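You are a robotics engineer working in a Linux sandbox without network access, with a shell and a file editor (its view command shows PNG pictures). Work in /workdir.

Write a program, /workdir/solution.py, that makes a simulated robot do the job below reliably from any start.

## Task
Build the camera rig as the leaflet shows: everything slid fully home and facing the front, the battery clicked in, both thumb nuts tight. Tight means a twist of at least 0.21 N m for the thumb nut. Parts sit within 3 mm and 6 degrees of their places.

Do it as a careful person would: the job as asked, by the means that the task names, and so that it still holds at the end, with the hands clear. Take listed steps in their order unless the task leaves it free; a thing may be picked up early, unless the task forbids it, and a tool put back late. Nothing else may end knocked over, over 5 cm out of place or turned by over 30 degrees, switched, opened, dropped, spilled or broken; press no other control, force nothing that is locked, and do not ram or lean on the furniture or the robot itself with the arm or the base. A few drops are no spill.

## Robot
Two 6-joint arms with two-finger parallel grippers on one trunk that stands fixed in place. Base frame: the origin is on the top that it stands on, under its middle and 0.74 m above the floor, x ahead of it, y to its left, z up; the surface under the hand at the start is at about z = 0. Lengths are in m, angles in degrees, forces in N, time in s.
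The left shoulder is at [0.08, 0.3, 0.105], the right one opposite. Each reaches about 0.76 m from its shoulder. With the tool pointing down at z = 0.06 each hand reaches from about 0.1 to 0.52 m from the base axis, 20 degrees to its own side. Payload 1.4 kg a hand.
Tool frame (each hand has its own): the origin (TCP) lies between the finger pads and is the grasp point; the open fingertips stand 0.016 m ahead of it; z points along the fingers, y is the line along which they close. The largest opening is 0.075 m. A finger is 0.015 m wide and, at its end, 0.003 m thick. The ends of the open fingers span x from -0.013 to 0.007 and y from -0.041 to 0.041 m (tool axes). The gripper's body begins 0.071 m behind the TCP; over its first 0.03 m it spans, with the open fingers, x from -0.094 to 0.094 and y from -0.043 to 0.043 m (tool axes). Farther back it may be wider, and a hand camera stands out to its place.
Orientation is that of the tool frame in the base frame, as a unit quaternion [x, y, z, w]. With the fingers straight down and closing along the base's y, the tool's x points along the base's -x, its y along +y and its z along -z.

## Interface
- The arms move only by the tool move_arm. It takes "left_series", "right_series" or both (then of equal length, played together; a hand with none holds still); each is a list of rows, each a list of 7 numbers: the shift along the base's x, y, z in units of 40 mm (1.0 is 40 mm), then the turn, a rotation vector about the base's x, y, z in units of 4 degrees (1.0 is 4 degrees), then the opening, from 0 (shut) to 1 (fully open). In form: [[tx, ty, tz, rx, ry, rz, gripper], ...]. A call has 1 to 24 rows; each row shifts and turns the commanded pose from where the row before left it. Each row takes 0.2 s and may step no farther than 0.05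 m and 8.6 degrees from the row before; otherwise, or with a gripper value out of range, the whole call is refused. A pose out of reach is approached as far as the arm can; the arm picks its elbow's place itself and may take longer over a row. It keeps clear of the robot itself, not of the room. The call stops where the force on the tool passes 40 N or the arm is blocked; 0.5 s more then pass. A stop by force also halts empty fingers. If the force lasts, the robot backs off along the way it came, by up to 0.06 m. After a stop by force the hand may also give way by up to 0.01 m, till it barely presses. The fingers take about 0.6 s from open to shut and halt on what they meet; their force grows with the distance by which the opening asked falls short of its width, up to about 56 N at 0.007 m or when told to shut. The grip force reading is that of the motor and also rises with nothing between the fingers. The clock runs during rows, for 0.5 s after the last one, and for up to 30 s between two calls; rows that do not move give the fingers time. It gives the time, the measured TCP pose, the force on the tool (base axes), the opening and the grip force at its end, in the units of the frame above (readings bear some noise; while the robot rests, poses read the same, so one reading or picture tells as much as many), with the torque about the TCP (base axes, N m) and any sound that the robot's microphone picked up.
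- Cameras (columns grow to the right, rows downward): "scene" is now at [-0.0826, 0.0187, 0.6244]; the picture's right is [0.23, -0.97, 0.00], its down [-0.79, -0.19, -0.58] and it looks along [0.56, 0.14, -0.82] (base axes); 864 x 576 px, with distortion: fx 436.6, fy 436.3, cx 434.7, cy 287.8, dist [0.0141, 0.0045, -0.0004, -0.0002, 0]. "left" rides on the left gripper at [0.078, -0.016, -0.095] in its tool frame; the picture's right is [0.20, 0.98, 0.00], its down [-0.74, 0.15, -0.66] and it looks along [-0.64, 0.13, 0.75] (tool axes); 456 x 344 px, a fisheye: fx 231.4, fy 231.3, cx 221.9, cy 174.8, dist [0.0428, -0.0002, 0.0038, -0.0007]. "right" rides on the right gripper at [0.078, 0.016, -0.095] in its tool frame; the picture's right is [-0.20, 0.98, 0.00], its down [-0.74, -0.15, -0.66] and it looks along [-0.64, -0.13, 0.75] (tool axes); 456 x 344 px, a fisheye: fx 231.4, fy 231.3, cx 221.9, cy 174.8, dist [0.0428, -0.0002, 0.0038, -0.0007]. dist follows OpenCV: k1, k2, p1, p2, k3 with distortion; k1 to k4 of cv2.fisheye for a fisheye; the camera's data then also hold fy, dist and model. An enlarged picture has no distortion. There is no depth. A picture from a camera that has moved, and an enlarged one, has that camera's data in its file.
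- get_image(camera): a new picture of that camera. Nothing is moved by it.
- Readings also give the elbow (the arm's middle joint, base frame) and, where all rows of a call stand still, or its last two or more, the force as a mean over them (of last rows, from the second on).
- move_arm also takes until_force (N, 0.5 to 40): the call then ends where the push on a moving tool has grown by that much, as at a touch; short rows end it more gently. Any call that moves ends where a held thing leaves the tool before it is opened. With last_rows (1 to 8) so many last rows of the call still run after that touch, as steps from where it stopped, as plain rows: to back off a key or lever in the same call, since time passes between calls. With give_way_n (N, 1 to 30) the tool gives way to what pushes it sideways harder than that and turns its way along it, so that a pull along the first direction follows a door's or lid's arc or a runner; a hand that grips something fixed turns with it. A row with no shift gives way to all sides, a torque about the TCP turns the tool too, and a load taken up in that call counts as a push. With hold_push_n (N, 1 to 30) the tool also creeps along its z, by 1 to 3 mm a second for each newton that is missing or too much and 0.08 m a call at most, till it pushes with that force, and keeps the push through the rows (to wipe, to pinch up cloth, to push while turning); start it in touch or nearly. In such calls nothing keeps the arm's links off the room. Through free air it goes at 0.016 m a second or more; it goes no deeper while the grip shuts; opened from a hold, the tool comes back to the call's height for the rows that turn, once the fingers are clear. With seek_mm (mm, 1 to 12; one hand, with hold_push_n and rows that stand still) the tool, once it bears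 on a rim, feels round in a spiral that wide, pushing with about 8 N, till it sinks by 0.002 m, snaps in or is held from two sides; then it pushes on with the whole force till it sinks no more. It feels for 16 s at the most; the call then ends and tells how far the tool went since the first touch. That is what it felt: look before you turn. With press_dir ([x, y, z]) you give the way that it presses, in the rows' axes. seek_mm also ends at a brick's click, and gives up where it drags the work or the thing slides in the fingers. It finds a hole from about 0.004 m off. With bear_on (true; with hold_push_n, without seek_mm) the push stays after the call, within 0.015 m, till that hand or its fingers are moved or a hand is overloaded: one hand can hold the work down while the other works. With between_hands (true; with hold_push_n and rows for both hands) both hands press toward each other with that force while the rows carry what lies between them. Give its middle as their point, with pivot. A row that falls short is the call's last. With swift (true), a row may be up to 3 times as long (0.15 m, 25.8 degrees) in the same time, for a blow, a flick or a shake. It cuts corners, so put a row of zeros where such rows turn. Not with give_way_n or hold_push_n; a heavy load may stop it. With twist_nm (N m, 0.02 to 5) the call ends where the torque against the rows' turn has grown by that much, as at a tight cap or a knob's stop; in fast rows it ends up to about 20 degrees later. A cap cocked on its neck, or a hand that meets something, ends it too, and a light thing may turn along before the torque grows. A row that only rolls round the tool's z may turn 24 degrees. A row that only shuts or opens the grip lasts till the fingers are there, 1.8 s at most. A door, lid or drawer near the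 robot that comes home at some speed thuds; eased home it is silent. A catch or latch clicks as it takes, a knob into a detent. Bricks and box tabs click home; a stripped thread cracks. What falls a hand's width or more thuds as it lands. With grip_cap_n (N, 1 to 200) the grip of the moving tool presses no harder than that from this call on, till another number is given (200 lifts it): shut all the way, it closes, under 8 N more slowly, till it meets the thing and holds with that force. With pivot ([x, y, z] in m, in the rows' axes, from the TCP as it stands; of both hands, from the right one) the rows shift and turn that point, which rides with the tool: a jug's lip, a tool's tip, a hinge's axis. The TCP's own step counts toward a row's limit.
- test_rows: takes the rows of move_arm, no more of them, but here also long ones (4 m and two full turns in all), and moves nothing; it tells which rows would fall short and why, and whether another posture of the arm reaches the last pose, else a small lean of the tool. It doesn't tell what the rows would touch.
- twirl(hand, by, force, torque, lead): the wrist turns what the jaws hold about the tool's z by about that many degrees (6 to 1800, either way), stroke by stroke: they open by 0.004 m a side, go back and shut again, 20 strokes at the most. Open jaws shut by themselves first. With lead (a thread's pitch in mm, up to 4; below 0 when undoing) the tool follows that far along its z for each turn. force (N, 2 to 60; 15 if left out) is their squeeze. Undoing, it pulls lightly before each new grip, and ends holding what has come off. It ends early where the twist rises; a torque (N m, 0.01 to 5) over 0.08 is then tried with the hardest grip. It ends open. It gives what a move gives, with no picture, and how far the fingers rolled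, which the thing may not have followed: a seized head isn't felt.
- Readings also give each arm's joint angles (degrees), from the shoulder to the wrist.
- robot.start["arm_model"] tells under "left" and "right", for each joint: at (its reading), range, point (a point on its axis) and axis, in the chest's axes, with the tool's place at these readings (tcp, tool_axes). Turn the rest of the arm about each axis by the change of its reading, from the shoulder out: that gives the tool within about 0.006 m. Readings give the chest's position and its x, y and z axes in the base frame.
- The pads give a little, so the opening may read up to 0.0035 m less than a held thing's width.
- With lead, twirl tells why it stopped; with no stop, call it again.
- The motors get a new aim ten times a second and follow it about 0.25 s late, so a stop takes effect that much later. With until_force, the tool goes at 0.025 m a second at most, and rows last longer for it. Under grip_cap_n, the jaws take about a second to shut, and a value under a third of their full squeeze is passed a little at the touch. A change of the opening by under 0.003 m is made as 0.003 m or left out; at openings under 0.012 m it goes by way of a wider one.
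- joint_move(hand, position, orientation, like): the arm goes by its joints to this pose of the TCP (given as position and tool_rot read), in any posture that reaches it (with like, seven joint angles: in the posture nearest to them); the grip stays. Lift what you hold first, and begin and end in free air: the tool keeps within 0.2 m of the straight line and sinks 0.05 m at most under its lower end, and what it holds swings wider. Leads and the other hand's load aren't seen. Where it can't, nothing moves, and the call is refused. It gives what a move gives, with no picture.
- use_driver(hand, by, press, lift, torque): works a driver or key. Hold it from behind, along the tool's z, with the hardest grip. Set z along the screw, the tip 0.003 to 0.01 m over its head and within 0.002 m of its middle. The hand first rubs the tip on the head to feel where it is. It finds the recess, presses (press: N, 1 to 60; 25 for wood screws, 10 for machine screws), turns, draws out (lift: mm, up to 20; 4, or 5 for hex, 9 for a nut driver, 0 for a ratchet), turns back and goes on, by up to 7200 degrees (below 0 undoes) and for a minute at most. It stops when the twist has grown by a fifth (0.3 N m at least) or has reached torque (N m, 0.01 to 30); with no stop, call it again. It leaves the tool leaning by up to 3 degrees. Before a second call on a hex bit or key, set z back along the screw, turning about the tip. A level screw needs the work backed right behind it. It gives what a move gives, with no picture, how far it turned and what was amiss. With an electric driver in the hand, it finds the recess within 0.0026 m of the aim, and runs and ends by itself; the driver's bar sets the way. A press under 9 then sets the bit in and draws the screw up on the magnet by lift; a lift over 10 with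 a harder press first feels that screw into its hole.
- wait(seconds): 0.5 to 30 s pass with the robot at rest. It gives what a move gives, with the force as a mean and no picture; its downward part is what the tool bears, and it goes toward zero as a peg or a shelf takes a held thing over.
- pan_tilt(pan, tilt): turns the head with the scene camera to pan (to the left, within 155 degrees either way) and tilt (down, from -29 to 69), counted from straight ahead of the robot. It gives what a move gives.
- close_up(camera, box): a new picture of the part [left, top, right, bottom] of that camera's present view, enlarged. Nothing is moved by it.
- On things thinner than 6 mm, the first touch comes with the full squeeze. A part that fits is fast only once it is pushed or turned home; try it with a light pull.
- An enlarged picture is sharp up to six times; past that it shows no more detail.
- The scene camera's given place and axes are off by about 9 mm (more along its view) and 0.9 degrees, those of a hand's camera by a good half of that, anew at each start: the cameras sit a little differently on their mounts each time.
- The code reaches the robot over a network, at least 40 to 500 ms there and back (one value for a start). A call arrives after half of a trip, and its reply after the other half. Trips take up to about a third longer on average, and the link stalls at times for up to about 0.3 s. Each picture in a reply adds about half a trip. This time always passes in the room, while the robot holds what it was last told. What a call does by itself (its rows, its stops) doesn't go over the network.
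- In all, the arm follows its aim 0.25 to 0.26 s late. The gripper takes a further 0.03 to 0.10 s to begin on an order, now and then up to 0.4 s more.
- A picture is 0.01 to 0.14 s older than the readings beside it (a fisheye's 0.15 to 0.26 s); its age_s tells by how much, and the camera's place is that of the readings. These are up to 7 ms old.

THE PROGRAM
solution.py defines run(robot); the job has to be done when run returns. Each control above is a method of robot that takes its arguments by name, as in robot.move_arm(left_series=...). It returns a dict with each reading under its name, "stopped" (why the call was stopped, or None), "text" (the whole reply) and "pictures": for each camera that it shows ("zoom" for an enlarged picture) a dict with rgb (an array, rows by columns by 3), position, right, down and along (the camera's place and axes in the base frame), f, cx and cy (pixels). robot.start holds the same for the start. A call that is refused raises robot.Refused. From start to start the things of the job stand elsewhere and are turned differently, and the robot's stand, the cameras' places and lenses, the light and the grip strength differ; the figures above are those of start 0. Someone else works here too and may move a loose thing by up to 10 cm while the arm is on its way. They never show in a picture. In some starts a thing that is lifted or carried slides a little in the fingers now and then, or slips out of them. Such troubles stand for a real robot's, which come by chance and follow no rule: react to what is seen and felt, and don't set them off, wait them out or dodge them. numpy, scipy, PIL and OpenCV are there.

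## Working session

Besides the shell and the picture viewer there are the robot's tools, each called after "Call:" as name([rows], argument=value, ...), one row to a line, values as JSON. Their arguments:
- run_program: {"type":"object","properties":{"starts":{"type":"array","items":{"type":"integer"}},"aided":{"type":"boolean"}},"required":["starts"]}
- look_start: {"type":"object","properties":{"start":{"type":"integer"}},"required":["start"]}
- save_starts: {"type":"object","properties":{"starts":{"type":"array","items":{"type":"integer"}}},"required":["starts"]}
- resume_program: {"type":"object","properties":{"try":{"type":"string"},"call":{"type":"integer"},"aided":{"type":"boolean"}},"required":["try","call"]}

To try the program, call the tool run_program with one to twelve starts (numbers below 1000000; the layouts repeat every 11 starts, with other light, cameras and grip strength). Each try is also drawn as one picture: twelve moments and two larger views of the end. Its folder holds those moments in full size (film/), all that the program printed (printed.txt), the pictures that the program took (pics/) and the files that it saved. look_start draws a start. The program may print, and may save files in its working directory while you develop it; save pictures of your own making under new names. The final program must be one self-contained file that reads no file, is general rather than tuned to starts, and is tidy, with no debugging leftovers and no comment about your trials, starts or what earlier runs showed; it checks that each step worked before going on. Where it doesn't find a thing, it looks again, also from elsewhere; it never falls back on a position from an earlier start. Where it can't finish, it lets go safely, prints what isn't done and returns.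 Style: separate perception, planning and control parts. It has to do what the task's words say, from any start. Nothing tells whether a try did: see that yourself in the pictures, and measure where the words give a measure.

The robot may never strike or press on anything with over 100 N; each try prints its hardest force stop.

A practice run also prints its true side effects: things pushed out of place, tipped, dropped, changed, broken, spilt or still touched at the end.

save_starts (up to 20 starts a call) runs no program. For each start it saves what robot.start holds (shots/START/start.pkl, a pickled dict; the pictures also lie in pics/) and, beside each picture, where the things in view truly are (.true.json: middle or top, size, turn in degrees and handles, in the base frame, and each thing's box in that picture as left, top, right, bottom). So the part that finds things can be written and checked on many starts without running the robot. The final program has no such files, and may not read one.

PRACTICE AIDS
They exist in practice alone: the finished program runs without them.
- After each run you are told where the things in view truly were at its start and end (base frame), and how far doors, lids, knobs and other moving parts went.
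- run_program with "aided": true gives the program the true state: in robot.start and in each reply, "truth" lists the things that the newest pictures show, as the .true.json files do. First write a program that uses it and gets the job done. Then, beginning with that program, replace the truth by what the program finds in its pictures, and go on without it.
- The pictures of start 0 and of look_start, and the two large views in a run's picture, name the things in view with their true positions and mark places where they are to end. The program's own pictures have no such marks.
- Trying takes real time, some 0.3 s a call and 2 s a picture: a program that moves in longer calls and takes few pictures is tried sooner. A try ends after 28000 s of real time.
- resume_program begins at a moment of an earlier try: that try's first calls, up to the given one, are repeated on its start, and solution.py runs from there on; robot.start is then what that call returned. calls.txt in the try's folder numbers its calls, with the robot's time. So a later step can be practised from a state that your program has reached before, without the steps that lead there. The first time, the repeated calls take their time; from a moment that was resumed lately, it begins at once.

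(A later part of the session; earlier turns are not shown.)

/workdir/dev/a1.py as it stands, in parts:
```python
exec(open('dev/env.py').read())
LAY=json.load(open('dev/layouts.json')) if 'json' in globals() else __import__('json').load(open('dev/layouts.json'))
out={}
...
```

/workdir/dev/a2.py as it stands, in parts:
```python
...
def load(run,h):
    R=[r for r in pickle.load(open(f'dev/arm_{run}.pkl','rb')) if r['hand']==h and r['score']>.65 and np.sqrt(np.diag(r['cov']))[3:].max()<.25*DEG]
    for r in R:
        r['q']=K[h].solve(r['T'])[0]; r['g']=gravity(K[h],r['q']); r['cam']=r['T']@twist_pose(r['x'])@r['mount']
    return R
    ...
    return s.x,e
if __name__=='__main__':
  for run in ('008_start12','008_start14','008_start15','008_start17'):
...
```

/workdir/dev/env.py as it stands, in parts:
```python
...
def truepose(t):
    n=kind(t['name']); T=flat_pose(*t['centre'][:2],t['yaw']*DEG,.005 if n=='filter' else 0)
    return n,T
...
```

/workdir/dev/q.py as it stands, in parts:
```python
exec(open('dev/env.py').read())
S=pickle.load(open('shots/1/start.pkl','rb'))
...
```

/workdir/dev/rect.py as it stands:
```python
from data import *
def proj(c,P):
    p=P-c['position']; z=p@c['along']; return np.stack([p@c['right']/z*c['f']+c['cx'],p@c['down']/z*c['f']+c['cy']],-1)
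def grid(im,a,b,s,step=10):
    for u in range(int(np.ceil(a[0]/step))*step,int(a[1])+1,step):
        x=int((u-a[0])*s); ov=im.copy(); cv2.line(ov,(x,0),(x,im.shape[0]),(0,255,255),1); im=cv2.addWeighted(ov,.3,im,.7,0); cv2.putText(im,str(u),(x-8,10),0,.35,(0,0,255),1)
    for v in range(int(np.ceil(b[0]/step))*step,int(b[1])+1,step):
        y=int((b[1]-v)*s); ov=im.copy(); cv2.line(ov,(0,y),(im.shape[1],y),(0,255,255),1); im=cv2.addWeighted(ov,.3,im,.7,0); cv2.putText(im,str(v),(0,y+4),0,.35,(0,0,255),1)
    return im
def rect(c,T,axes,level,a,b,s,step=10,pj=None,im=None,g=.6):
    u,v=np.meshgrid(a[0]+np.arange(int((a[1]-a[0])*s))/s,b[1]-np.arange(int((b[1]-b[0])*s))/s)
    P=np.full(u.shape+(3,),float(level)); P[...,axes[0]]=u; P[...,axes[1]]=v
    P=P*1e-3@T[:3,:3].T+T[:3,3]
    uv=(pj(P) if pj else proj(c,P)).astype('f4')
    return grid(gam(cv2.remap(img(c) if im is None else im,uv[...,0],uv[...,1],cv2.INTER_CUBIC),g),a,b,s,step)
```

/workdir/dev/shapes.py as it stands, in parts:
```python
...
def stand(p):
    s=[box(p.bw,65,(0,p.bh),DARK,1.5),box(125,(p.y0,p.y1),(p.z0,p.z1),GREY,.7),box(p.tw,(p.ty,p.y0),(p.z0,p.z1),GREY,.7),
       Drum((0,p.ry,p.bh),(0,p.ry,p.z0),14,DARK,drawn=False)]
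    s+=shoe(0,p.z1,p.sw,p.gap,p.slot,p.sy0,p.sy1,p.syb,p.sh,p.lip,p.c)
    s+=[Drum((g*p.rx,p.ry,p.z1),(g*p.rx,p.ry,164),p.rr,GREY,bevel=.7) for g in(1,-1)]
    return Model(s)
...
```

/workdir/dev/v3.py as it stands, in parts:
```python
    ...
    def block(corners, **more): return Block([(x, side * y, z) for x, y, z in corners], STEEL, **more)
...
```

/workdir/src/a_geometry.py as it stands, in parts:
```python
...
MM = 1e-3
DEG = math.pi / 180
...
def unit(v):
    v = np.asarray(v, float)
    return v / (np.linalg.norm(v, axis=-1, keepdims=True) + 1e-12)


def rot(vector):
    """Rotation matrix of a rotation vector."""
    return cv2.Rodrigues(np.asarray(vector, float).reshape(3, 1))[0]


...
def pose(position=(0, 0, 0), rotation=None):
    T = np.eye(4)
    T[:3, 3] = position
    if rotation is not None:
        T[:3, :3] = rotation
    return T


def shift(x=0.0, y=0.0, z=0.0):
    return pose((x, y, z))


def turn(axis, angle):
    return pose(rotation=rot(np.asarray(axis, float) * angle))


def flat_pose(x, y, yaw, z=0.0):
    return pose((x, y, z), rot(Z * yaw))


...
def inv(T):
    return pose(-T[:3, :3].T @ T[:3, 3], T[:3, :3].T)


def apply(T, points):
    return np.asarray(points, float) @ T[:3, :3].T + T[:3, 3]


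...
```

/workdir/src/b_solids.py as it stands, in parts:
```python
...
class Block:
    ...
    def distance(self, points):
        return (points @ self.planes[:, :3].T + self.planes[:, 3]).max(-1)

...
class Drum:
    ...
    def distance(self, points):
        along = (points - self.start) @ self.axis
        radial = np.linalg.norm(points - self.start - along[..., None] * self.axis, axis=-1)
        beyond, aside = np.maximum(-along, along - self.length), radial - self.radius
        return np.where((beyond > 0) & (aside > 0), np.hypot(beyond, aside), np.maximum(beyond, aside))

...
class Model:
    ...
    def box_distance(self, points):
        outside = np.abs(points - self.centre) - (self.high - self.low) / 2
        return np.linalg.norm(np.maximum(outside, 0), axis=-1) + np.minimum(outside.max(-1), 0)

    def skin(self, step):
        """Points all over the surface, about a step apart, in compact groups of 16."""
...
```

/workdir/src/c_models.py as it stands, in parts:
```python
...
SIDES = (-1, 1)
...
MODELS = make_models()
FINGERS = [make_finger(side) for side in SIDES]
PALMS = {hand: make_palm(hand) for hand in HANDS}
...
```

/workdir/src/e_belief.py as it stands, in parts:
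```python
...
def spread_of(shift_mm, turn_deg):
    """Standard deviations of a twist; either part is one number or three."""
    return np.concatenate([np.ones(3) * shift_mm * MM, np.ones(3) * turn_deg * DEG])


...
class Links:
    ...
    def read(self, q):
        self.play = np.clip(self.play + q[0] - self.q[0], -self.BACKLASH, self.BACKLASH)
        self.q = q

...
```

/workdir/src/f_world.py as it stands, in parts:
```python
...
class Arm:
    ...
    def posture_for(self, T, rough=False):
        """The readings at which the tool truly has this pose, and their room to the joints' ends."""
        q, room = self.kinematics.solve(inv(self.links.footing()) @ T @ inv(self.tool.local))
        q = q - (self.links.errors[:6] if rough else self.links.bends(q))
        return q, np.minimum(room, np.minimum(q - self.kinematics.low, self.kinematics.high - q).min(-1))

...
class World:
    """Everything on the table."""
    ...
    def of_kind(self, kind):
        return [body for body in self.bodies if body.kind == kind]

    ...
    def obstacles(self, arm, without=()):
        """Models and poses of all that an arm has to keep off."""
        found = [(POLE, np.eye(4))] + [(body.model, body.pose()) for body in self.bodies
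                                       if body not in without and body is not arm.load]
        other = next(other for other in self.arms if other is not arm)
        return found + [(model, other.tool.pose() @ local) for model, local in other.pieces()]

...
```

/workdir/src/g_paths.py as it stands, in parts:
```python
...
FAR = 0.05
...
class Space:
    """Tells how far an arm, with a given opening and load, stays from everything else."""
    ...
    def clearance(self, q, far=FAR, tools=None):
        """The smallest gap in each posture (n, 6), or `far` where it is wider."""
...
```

```bash
cd /workdir; cat > src/h_grasps.py <<'E'


# =====================================================================================
# Planning: grasps, and the way from where a thing lies to where it belongs
# =====================================================================================

class Pinch(NamedTuple):
    """Two opposite spots of a thing (mm): their middle, their line and distance, and how far the tips pass them."""
    centre: tuple
    axis: np.ndarray
    width: float
    cost: float = 0.0
    over: float = 7.0

    def contact(self):
        """The middle of the pinch in the tool's axes."""
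        return np.array([1.75 - 0.45 * self.over, 0, 16 - self.over]) * MM

    def opening(self):
        return min(WIDEST, (self.width + 24) * MM)

    def tool(self, angle, side, skew=np.eye(3)):
        y = side * self.axis
        z = rot(self.axis * angle * DEG) @ unit(np.cross(self.axis, Z if abs(self.axis[2]) < 0.9 else X))
        return pose(np.array(self.centre) * MM, skew @ np.column_stack([np.cross(y, z), y, z])) @ pose(-self.contact())


class Grasp(NamedTuple):
    """The tool's pose in a thing's axes. A skewed grasp does not meet the thing's faces squarely."""
    tool: np.ndarray
    pinch: Pinch
    cost: float
    skewed: bool = False


def spins(axis, centre, count):
    centre = pose(np.array(centre) * MM)
    return np.array([centre @ turn(axis, 2 * math.pi * i / count) @ inv(centre) for i in range(count)])


def finger_points(opening, step=3 * MM):
    return np.vstack([finger.skin(step).reshape(-1, 3) + side * opening / 2 * Y for side, finger in zip(SIDES, FINGERS)])


class Handling:
    """How one kind of thing is taken: its mass, its squeeze, its symmetries, and how it may be put down."""

    def __init__(self, kind, mass, squeeze, pinches, symmetries=np.eye(4)[None], rests=(np.eye(3),)):
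        self.kind, self.model, self.mass, self.squeeze = kind, MODELS[kind], mass, squeeze
        self.pinches, self.symmetries, self.rests = pinches, symmetries, rests
        self._square = None

    def clears(self, T, points, gap):
        points = apply(T, points)
        points = points[self.model.box_distance(points) < gap * MM]
        return not len(points) or self.model.distance(points).min() > gap * MM

    def admits(self, pinch):
        """A test whether only the pads touch the thing in a grasp, and nothing does on the way in."""
        closed, opened = finger_points((pinch.width + 3) * MM), finger_points(pinch.opening())
        opened = np.vstack([opened - back * Z for back in (0, 0.012, 0.025)])
        palms = np.vstack([palm.skin(14 * MM) for palm in PALMS.values()]).reshape(-1, 3)
        return lambda square, T: self.clears(square, closed, 0.7) and self.clears(T, opened, 2) and self.clears(T, palms, 6)

    def square_grasps(self):
        if self._square is None:
            self._square = []
            for pinch in self.pinches:
                admits, step = self.admits(pinch), 5 if len(self.pinches) == 1 else 10
                tools = [pinch.tool(angle, side) for angle in range(0, 360, step) for side in SIDES]
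                self._square += [Grasp(T, pinch, pinch.cost) for T in tools if admits(T, T)]
        return self._square

    def awkward_grasps(self, arms, T):
        """Skewed and in-between grasps that reach the thing at this pose."""
        found = []
        for pinch in self.pinches:
            admits, skews = self.admits(pinch), (0,) if len(self.symmetries) > 2 else (0, -8, 8, -16, 16, -24, 24)
            choices = list(itertools.product(range(0, 360, 5), SIDES, skews))
            tools = np.array([pinch.tool(angle, side, rot(T[2, :3] * skew * DEG)) for angle, side, skew in choices])
            room = np.max([arm.posture_for(T @ self.symmetries[:, None] @ tools, True)[1].max(0) for arm in arms], axis=0)
            found += [Grasp(tool, pinch, pinch.cost + abs(skew) / 12, abs(skew) > 10)
                      for tool, (angle, side, skew), fits in zip(tools, choices, room > 2.5 * DEG)
                      if fits and admits(pinch.tool(angle, side), tool)]
        return found


LYING = rot(-90 * DEG * X)
HANDLINGS = {handling.kind: handling for handling in (
    Handling("camera", 0.2, 56, [Pinch((0, -15, 39.5), X, 44.2, over=5), Pinch((0, -32, 39.5), X, 40, 0.8, 4),
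                                 *[Pinch((side * 38, 16, 60), Y, 40, 1.0, 5) for side in SIDES]]),
    Handling("battery", 0.03, 40, [Pinch((0, 0, 37.5), X, 34, over=3), Pinch((0, 0, 37), Y, 16, 0.5, 4),
                                   Pinch((0, 0, 21), X, 34, 0.3, 3)], spins(Z, (0, 0, 0), 2), (np.eye(3), LYING)),
    Handling("hood", 0.03, 40, [Pinch((0, 0, 25), X, 56), Pinch((0, 0, 38), X, 56, 0.4, 5), Pinch((0, 0, 12), X, 56, 0.4, 5),
                                Pinch((0, 0, 25), Z, 50, 0.2),
                                *[Pinch((side * 26, 0, 38), Y, 30, 1.0, 4) for side in SIDES]], spins(Y, (0, 0, 25), 2)),
    Handling("grip", 0.05, 56, [Pinch((0, 0, 48), X, 29, 0, 9), Pinch((0, 0, 65), X, 29, 0.1, 9),
                                Pinch((0, 0, 86), X, 29, 0.5, 6)], spins(Z, (0, 0, 0), 24)),
    Handling("bar", 0.15, 56, [Pinch((0, 11, 7.5), Y, 32, over=1.5),
                               *[Pinch((side * 45, -16, 7.5), X, 31, 0.3, 1.5) for side in SIDES]]),
    Handling("nut", 0.03, 40, [Pinch((0, 0, 11), X, 28.4, over=4)], spins(Z, (0, 0, 0), 24)),
    Handling("light", 0.06, 56, [Pinch((0, 0, 45), X, 58, 0.2), Pinch((0, 0, 30), X, 58), Pinch((0, 4.3, 52), Y, 18.3, 1.0),
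                                 *[Pinch((side * 25, 0, 48), Y, 27, 1.0, 3) for side in SIDES]]),
    Handling("microphone", 0.05, 56, [Pinch((0, 6.4, 34), X, 27, over=6), Pinch((0, -15, 34), X, 18.2, 0.4, 6),
                                      Pinch((0, 27, 34), X, 20.4, 0.6, 6)]),
    Handling("filter", 0.01, 30, [Pinch((0, 0, 54), X, 26, over=4), Pinch((0, 0, 53), Y, 4.2, 0.2, 3)],
             spins(Z, (0, 0, 0), 2), ()),
    Handling("windshield", 0.005, 10, [Pinch((0, -6, 15.5), X, 31.4, over=7)], spins(Y, (0, 0, 15.5), 24)))}


class Joint(NamedTuple):
    """Where a thing belongs on its host (mm), the way that it goes in, and how far from there it first meets it."""
    name: str
    kind: str
    host: str
    seat: tuple
    way: np.ndarray
    travel: float
    shoe: bool = False

    def at(self, short, above=0.0):
        """The thing's pose on its host when it is so far (m) short of its seat."""
        return pose(np.array(self.seat) * MM - short * self.way + above * Z)

    def entry(self, gap):
        travel = self.travel * MM
        return self.at(travel, gap) if self.shoe else self.at(travel + gap)


JOINTS = (
    Joint("camera", "camera", "stand", (0, -11, 40), Y, 46, shoe=True),
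    Joint("battery", "battery", "camera", (27.8, 16, 42), -Z, 27.5),
    Joint("hood", "hood", "camera", (0, -37, 14.5), Y, 16.5),
    Joint("left grip", "grip", "stand", (-105, 5, 40), -Z, 124),
    Joint("right grip", "grip", "stand", (105, 5, 40), -Z, 124),
    Joint("top bar", "bar", "stand", (0, -6, 135), -Z, 29),
    Joint("left nut", "nut", "stand", (-105, 5, 147), -Z, 17),
    Joint("right nut", "nut", "stand", (105, 5, 147), -Z, 17),
    Joint("light", "light", "bar", (-45, 10.1, 12), Y, 25, shoe=True),
    Joint("microphone", "microphone", "bar", (45, 6.0, 12), Y, 25, shoe=True),
    Joint("filter", "filter", "light", (0, -7.2, 20.3), -Z, 39),
    Joint("windshield", "windshield", "microphone", (0, -28, 18.5), Y, 40))


def rest(kind, rotation=None):
    """A thing's pose on the table at the origin, with its middle above that."""
    model, T = MODELS[kind], pose(rotation=rotation)
    corners = apply(T, model.corners)
    lowest = min([apply(T, block.corners)[:, 2].min() for block in model.blocks]
                 + [apply(T, [drum.start, drum.end])[:, 2].min() - drum.radius * np.linalg.norm(np.cross(T[2, :3], drum.axis))
                    for drum in model.drums])
    return shift(*(-(corners.min(0) + corners.max(0))[:2] / 2), -lowest) @ T


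def lift_of(arm, kind, T):
    """The shift that takes a thing off the table: far out it also comes nearer."""
    out = (T[:3, 3] - arm.kinematics.base) * [1, 1, 0]
    far = 0.0 if kind == "filter" else np.clip((np.linalg.norm(out) - 0.5) / 0.1, 0, 1)
    return (0.03 - 0.015 * far) * Z - 0.02 * far * unit(out)


def comfort(room):
    """The cost of a posture by its room to the joints' ends."""
    return np.where(room > 2.5 * DEG, np.maximum(0, 1 - room / (14 * DEG)) ** 2 * 2, np.inf)


def crowding(gap):
    return 2 * max(0.0, 1 - gap / (10 * MM)) ** 2 if gap > 1.5 * MM else np.inf


class Sites:
    """The costs of some grasps of a thing, for one arm, at some places. Room is checked only on demand."""

    def __init__(self, transfer, arm, paths, way=None):
        """The thing passes the poses of a path and is let go or taken at the last; without a way it is on the table."""
        self.transfer, self.arm, self.paths = transfer, arm, paths
        self.obstacles = transfer.world.obstacles(arm, transfer.ignored)
        variants, base = transfer.variants, np.array([grasp.cost for grasp in transfer.grasps])
        self.costs = np.full((len(paths),) + variants.shape[:2], np.inf, np.float32)
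        self.checked = np.zeros(self.costs.shape, bool)
        outline = np.vstack([finger_points(0.04, 0.02), PALMS[arm.hand].corners])
        upright, above = None, None
        for i, path in enumerate(paths):
            if upright is None or not np.allclose(upright, path[-1, 2]):
                upright, tools = path[-1, 2], path[-1] @ variants
                above = np.nonzero((tools[..., 2, :3] @ outline.T).min(-1) + tools[..., 2, 3] > 0)
            tools = path[[0, -1], None] @ variants[above]
            aside = np.arccos(np.clip(tools[-1, :, :3, 2] @ (-Z if way is None else way), -1, 1))
            self.costs[i][above] = (comfort(arm.posture_for(tools, rough=True)[1].min(0)) + base[above[0]]
                                    + aside ** 2 * (0.6 if way is None else 1.0))
        if way is not None:
            self.costs[:, [grasp.skewed for grasp in transfer.grasps]] = np.inf
        self.best = self.costs.min(2)

    def check(self, place, grasp):
        """Makes the cost of the cheapest variant a true one; tells whether it already was."""
        index = place, grasp, self.costs[place, grasp].argmin()
        if self.checked[index]:
            return True
        width, tools = self.transfer.grasps[grasp].pinch.width * MM, self.paths[place] @ self.transfer.variants[index[1:]]
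        backing = np.array([tools[-1] @ shift(z=-back) for back in (0, 0.015, 0.03)])
        gap = FAR
        for poses, opening in ((backing, min(width + 12 * MM, WIDEST)), (tools, width)):
            q, room = self.arm.posture_for(poses)
            if gap < MM or room.min() < DEG:
                gap = 0.0
            else:
                gap = min(gap, Space(self.arm, self.obstacles, self.transfer.world.wall, opening).clearance(q, 12 * MM).min())
        self.costs[index] += crowding(gap)
        self.checked[index], self.best[place, grasp] = True, self.costs[place, grasp].min()
        return False

    def symmetry(self, place, grasp):
        return self.transfer.handling.symmetries[self.costs[place, grasp].argmin()]


class Leg(NamedTuple):
    """One carry: the thing is taken by a grasp on one of its symmetries and brought to a goal (None: its seat)."""
    body: Body
    arm: Arm
    grasp: Grasp
    symmetry: np.ndarray
    goal: np.ndarray
    cost: float


class Transfer:
    """Finds the cheapest way to carry a thing, putting it down and taking it anew up to twice."""

    REGRASP = 2.0

    def __init__(self, world, body, awkward=False, ignored=(), shunned=None):
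        self.world, self.body, self.handling, self.ignored = world, body, HANDLINGS[body.kind], [body, *ignored]
        self.grasps = self.handling.square_grasps() + (self.handling.awkward_grasps(world.arms, body.pose()) if awkward else [])
        self.variants = self.handling.symmetries[None] @ np.array([grasp.tool for grasp in self.grasps])[:, None]
        self.picks, self.stages, self.shunned = self.on_table([body.pose()]), [], shunned

    def on_table(self, poses):
        return [Sites(self, arm, np.array([[pose(lift_of(arm, self.body.kind, T)) @ T, T] for T in poses]))
                for arm in self.world.arms]

    def at_seat(self, joint, host):
        shorts = np.linspace(joint.travel * MM, 0, 2 + int(joint.travel / 25))
        path = host.pose() @ np.array([joint.entry(0.01)] + [joint.at(short) for short in shorts])
        return [Sites(self, arm, path[None], host.pose()[:3, :3] @ joint.way) for arm in self.world.arms]

    def free_spots(self):
        """Some places among the things where there is room to put one down."""
        world = self.world
        known = ConvexHull(world.on_table).equations
        grid = np.array([(x, y, 0.02) for x in np.arange(-0.2, 0.7, 0.025) for y in np.arange(-0.8, 0.8, 0.025)])
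        grid = grid[(grid[:, :2] @ known[:, :2].T + known[:, 2]).max(1) < 0.02]
        gaps = [other.model.box_distance(apply(inv(other.pose()), grid)) for other in world.bodies if other is not self.body]
        gaps.append(np.linalg.norm(grid, axis=1) - 0.06)
        if self.shunned is not None:
            gaps.append(np.linalg.norm(grid - self.shunned, axis=1) - 0.15)
        gaps = np.min(gaps, axis=0) - self.body.model.radius
        reaches = np.array([np.linalg.norm(grid - arm.kinematics.base, axis=1) for arm in world.arms])
        spots = []
        for stretch in (*np.abs(reaches - 0.32), np.abs(reaches.max(0) - 0.3)):
            worth = np.where((gaps > 0.012) & (reaches.min(0) > 0.17), np.minimum(gaps, 0.07) - 0.4 * stretch, -np.inf)
            for _ in range(3):
                if np.isfinite(worth.max()):
                    spots.append(grid[worth.argmax()])
                    worth[np.linalg.norm(grid - spots[-1], axis=1) < 0.08] = -np.inf
        return np.unique(np.array(spots).reshape(-1, 3), axis=0)

    def add_stages(self):
        poses = []
        for rotation in self.handling.rests:
            T = rest(self.body.kind, rotation)
            round_ = len(self.handling.symmetries) > 2 and np.allclose(T[2] @ self.handling.symmetries[1], T[2])
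            poses += [flat_pose(x, y, yaw * DEG) @ T for x, y, _ in self.free_spots() for yaw in range(0, 1 if round_ else 360, 15)]
        self.stages = self.on_table(poses) if poses else []

    def cheapest(self, ends, stops):
        """The cost and the sites of the best chain by the costs as they stand."""
        onward, resting = [np.array([sites.best.min(0) for sites in ends])], []
        middle = np.array([sites.best for sites in self.stages]) if stops else None
        for _ in range(stops):
            resting.append(middle + onward[-1][:, None])
            onward.append((middle + resting[-1].min((0, 2))[:, None]).min(1) + self.REGRASP)
        totals = np.array([sites.best[0] for sites in self.picks]) + np.array(onward)
        count, arm, grasp = np.unravel_index(totals.argmin(), totals.shape)
        chain = [(self.picks[arm], 0, grasp)]
        for costs in resting[:count][::-1]:
            place = (middle[arm, :, grasp] + costs.min((0, 2))).argmin()
            chain.append((self.stages[arm], place, grasp))
            arm, grasp = np.unravel_index(costs[:, place].argmin(), costs[:, place].shape)
            chain.append((self.stages[arm], place, grasp))
        return totals.min(), chain + [(ends[arm], ends[arm].best[:, grasp].argmin(), grasp)]

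    def search(self, ends, stops):
        for _ in range(1500):
            cost, chain = self.cheapest(ends, stops)
            if not np.isfinite(cost):
                break
            if all([sites.check(place, grasp) for sites, place, grasp in chain]):
                (pick, _, grasp), (sites, place, _) = chain[:2]
                goal = sites.paths[place, -1] @ sites.symmetry(place, grasp) if sites in self.stages else None
                self.world.note = [(s.arm.hand[0], self.grasps[g].pinch.centre, self.grasps[g].skewed, int(np.arccos(-(s.paths[p, -1] @ s.symmetry(p, g) @ self.grasps[g].tool)[2, 2]) / DEG), round(float(s.best[p, g]), 1)) for s, p, g in chain]
                return Leg(self.body, pick.arm, self.grasps[grasp], pick.symmetry(0, grasp), goal, cost)
        return None

    def least(self, ends):
        """The cost of the cheapest single site."""
        while True:
            sites = min(ends, key=lambda sites: sites.best.min())
            place, grasp = np.unravel_index(sites.best.argmin(), sites.best.shape)
            if not np.isfinite(sites.best[place, grasp]) or sites.check(place, grasp):
                return sites.best[place, grasp]

    def to_seat(self, joint, host):
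        seats = self.at_seat(joint, host)
        leg, bound = self.search(seats, 0), self.least(self.picks) + self.REGRASP + self.least(seats)
        if np.isfinite(bound) and (leg is None or leg.cost > bound + 0.5):
            self.add_stages()
            leg = self.search(seats, 2 if self.stages else 0)
        return leg

    def aside(self):
        self.add_stages()
        return self.search(self.stages, 0) if self.stages else None


def plan_leg(world, body, joint, host):
    """The next carry toward fitting a thing; it may be that of another thing which is in the way."""
    tight = 3.0
    transfer = Transfer(world, body)
    if transfer.least(transfer.picks) > tight:
        transfer = Transfer(world, body, awkward=True)
    cost = transfer.least(transfer.picks)
    if cost > tight:
        loose = [other for other in world.bodies if other.kind in HANDLINGS and not other.fitted and other is not body]
        for other in sorted(loose, key=lambda other: np.linalg.norm(other.centre() - body.centre()))[:3]:
            freed = Transfer(world, body, awkward=True, ignored=[other])
            if freed.least(freed.picks) + 1 < cost:
                leg = Transfer(world, other, awkward=True, shunned=body.centre()).aside()
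                if leg is not None:
                    return leg
    return transfer.to_seat(joint, host)
E
cat > dev/p1.py <<'E'
exec(open('dev/env.py').read())
import json
LAY=json.load(open('dev/layouts.json'))
class Fake:
    def __init__(s,k): s.start=pickle.load(open(f'shots/{k}/start.pkl','rb'))
def mkworld(k):
    w=World(Fake(k))
    for t in LAY[str(k)]:
        n,T=truepose(t)
        if t['tilt']: T=T@rest(n,rot(-X*90*DEG))
        w.add(n,T,spread_of(1,1))
        if n=='easel': w.wall=np.r_[-T[:3,1],T[:3,1]@T[:3,3]+.2]
    w.on_table=np.array([b.pose()[:2,3] for b in w.bodies]+[a.kinematics.base[:2] for a in w.arms])
    for a in w.arms:
        a.q=np.array([-a.kinematics.sign*125,-25,100,75,0,0])*DEG; a.links.q=a.q
    return w
if __name__=='__main__':
  for k in map(int,sys.argv[1:]):
    w=mkworld(k); print('layout',k); tt=time.time()
    for j in JOINTS:
        host=w.of_kind(j.host)[0]; body=next(b for b in w.of_kind(j.kind) if not b.fitted); said=False
        for hop in range(4):
            t0=time.time(); leg=plan_leg(w,body,j,host)
            if leg is None: print('  ',j.name,'NONE',round(time.time()-t0,1)); break
            if not said and (leg.cost>float(os.environ.get('C',0)) or leg.body is not body): print('  ',j.name,'' if leg.body is body else 'ASIDE '+leg.body.kind,round(float(leg.cost),1),' '.join(f'{a}{c}{"S"*s}{t}°:{x}'.replace(' ','') for a,c,s,t,x in w.note),f'{time.time()-t0:.1f}s')
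            said=leg.body is body
            if leg.goal is None: break
            leg.body.local=leg.goal
        else: print('   LOOP',j.name)
        body.place(host,j.at(0),spread_of(1,1)); body.fitted=True
    print('  t',round(time.time()-tt))
E
(C=4.5 python3 dev/p1.py 0 1 2 3 4 > /tmp/a.txt & C=4.5 python3 dev/p1.py 5 6 7 8 9 10 > /tmp/b.txt; wait); cat /tmp/a.txt /tmp/b.txt
```

```text
layout 0
   camera  5.1 l(38,16,60)20°:1.1 l(38,16,60)20°:1.1 l(0,-15,39.5)50°:0.5 l(0,-15,39.5)50°:0.5 0.6s
  t 16
layout 1
   battery  7.7 l(0,0,37.5)25°:1.4 l(0,0,37.5)25°:1.2 r(0,0,37.5)35°:1.1 r(0,0,37.5)55°:1.9 5.6s
   filter NONE 0.0
  t 14
layout 2
   battery  7.3 l(0,0,37.5)20°:1.1 l(0,0,37.5)20°:1.1 l(0,0,37.5)30°:1.0 l(0,0,37.5)60°:2.1 2.8s
   hood  5.9 l(-26,0,38)40°:1.6 l(-26,0,38)40°:1.3 l(0,0,25)50°:0.5 l(0,0,25)50°:0.6 0.2s
  t 8
layout 3
   hood  6.0 l(-26,0,38)50°:1.5 l(-26,0,38)50°:1.5 l(0,0,25)50°:0.5 l(0,0,25)50°:0.6 0.2s
   left grip NONE 0.5
   top bar  4.6 l(0,11,7.5)0°:0.3 l(0,11,7.5)0°:0.3 l(45,-16,7.5)30°:1.4 l(45,-16,7.5)30°:0.6 0.6s
  t 8
layout 4
   battery  6.4 l(0,0,37.5)0°:0.7 l(0,0,37.5)0°:0.5 l(0,0,37.5)30°:1.0 l(0,0,37.5)60°:2.1 1.9s
  t 7
layout 5
  t 16
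layout 6
   battery  6.2 l(0,0,37.5)0°:0.5 l(0,0,37.5)0°:0.5 l(0,0,37.5)30°:1.0 l(0,0,37.5)60°:2.1 2.0s
  t 12
layout 7
   camera  4.6 l(0,-32,39.5)60°:2.8 l(0,-32,39.5)60°:1.8 0.8s
   battery  6.9 l(0,0,37.5)20°:0.9 l(0,0,37.5)20°:0.8 l(0,0,37.5)30°:1.0 l(0,0,37.5)60°:2.1 2.1s
   hood  8.0 l(26,0,38)60°:2.6 l(26,0,38)60°:2.3 l(0,0,25)50°:0.5 l(0,0,25)50°:0.6 0.3s
   top bar  4.6 l(0,11,7.5)0°:0.3 l(0,11,7.5)0°:0.3 l(45,-16,7.5)30°:1.4 l(45,-16,7.5)30°:0.6 0.4s
   filter NONE 0.0
  t 9
layout 8
   light  9.1 r(25,0,48)S55°:3.3 r(25,0,48)S55°:2.9 r(0,0,30)50°:0.5 r(0,0,30)50°:0.5 2.2s
  t 7
layout 9
   hood ASIDE grip 0.9 l(0,0,48)50°:0.5 l(0,0,48)50°:0.5 3.5s
  t 9
layout 10
   camera  7.4 l(-38,16,60)50°:2.3 l(-38,16,60)50°:2.2 l(0,-15,39.5)50°:0.5 l(0,-15,39.5)50°:0.5 0.6s
  t 7
```

```bash
cd /workdir; cat > dev/p2.py <<'E'
__name__='x'; exec(open('dev/p1.py').read())
def upto(k,name):
    w=mkworld(k)
    for j in JOINTS:
        host=w.of_kind(j.host)[0]; body=next(b for b in w.of_kind(j.kind) if not b.fitted)
        if j.name==name: return w,body,j,host
        body.place(host,j.at(0),spread_of(1,1)); body.fitted=True
def report(w,b,Ps,tag,n=4):
    H=HANDLINGS[b.kind]; out=[]
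    G=H.square_grasps()+H.awkward_grasps(w.arms,Ps[0]); V=H.symmetries[None]@np.array([g.tool for g in G])[:,None]
    for arm in w.arms:
        T=np.array(Ps)[:,None,None]@V; q,room=arm.posture_for(T); obs=w.obstacles(arm,[b])
        idx=np.argwhere(room.min(0)>-3*DEG); idx=idx[np.random.permutation(len(idx))[:250]]
        for g,s in idx:
            p=G[g].pinch; op=p.width*MM+.012; qq=q[:,g,s]
            c0=Space(arm,[],None,op).clearance(qq).min()
            if c0<-.01: continue
            cs=[Space(arm,[o],None,op).clearance(qq).min() for o in obs]; j=int(np.argmin(cs))
            name=next((n for n,m in MODELS.items() if m is obs[j][0]),'?')
            cw=Space(arm,[],w.wall,op).clearance(qq).min()
            out.append((min(cs[j],cw,room[:,g,s].min()/DEG*MM),f'    {tag} {arm.hand[0]} {p.centre} tilt {np.arccos(-T[0,g,s,2,2])/DEG:.0f} room {room[:,g,s]/DEG} table {c0*1e3:.0f} {name} {cs[j]*1e3:.0f} wall {cw*1e3:.0f} q {(qq[0]/DEG).round()}'))
    for _,s in sorted(set(out),reverse=True)[:n]: print(s)
    if not out: print('    ',tag,'nothing')
if __name__=='x' and len(sys.argv)>1 and ':' in sys.argv[1]:
  for a in sys.argv[1:]:
    k,name,what=a.split(':'); w,b,j,host=upto(int(k),name); print(a)
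    if what=='p': report(w,b,[b.pose()],'pick')
    else: report(w,b,[host.pose()@j.at(0),host.pose()@j.entry(.01)],'seat')
E
python3 dev/p2.py 1:filter:s 1:filter:p 7:filter:s 7:filter:p "3:left grip:p"
```

```text
1:filter:s
    seat r (0, 0, 54) tilt 90 room [13.4  13.48] table 50 light 8 wall 50 q [ 68.  39.  73. -21. -75.   3.]
    seat r (0, 0, 54) tilt 90 room [22.38 22.45] table 50 light 8 wall 50 q [ 67.  34.  82. -25. -66.   2.]
    seat r (0, 0, 54) tilt 90 room [22.38 22.45] table 50 light 8 wall 50 q [ 67.  34.  82. -25. -66.   2.]
    seat r (0, 0, 54) tilt 90 room [30.7  27.45] table 50 light 8 wall 50 q [ 65.  29.  90. -29. -56.   1.]
1:filter:p
    pick r (0, 0, 54) tilt 45 room [38.97] table 50 holder 29 wall 50 q [ 19.  14. 110.  11.  15. -15.]
    pick r (0, 0, 54) tilt 45 room [39.55] table 50 holder 29 wall 50 q [ 21.  14. 112.  10.   8.  -7.]
    pick r (0, 0, 54) tilt 45 room [39.55] table 50 holder 29 wall 50 q [ 21.  14. 112.  10.   8.  -7.]
    pick r (0, 0, 54) tilt 45 room [39.58] table 50 holder 29 wall 50 q [ 25.  14. 112.   9.  -6.   7.]
7:filter:s
    seat l (0, 0, 54) tilt 90 room [28.72 28.72] table 50 light 8 wall 50 q [ -1.  20. 104. -35. -59.  -0.]
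    seat l (0, 0, 54) tilt 90 room [38.45 35.38] table 50 light 8 wall 50 q [ -3.  16. 109. -36. -49.  -0.]
    seat l (0, 0, 54) tilt 90 room [40.25 37.16] table 50 light 8 wall 50 q [ -5.  13. 114. -37. -39.  -0.]
    seat l (0, 0, 54) tilt 85 room [11.65 11.65] table 50 light 7 wall 50 q [  1.  29.  81.   1. -76.  21.]
7:filter:p
    pick r (0, 0, 53) tilt 20 room [33.07] table 50 holder 31 wall 50 q [ 37.  18.  96.  47.   7. -18.]
    pick r (0, 0, 53) tilt 20 room [33.35] table 50 holder 31 wall 50 q [38. 18. 96. 46.  1. -2.]
    pick r (0, 0, 54) tilt 40 room [30.7] table 45 holder 32 wall 45 q [ 60.  28.  97.  57. -40. -85.]
    pick r (0, 0, 53) tilt 15 room [30.51] table 50 holder 31 wall 50 q [38. 22. 89. 53.  1. -2.]
3:left grip:p
    pick l (0, 0, 86) tilt 80 room [3.03] table 1 ? 1 wall 1 q [-6. 79. 21.  0. 23. -4.]
    pick l (0, 0, 86) tilt 80 room [3.03] table 1 ? 1 wall 1 q [-6. 79. 21.  0. 23. -4.]
    pick l (0, 0, 86) tilt 80 room [7.84] table 1 ? 1 wall 1 q [  2.  73.  33.  -6. -15.   3.]
    pick l (0, 0, 86) tilt 80 room [9.77] table 1 ? 1 wall 1 q [-2. 71. 37. -9.  4. -1.]
```

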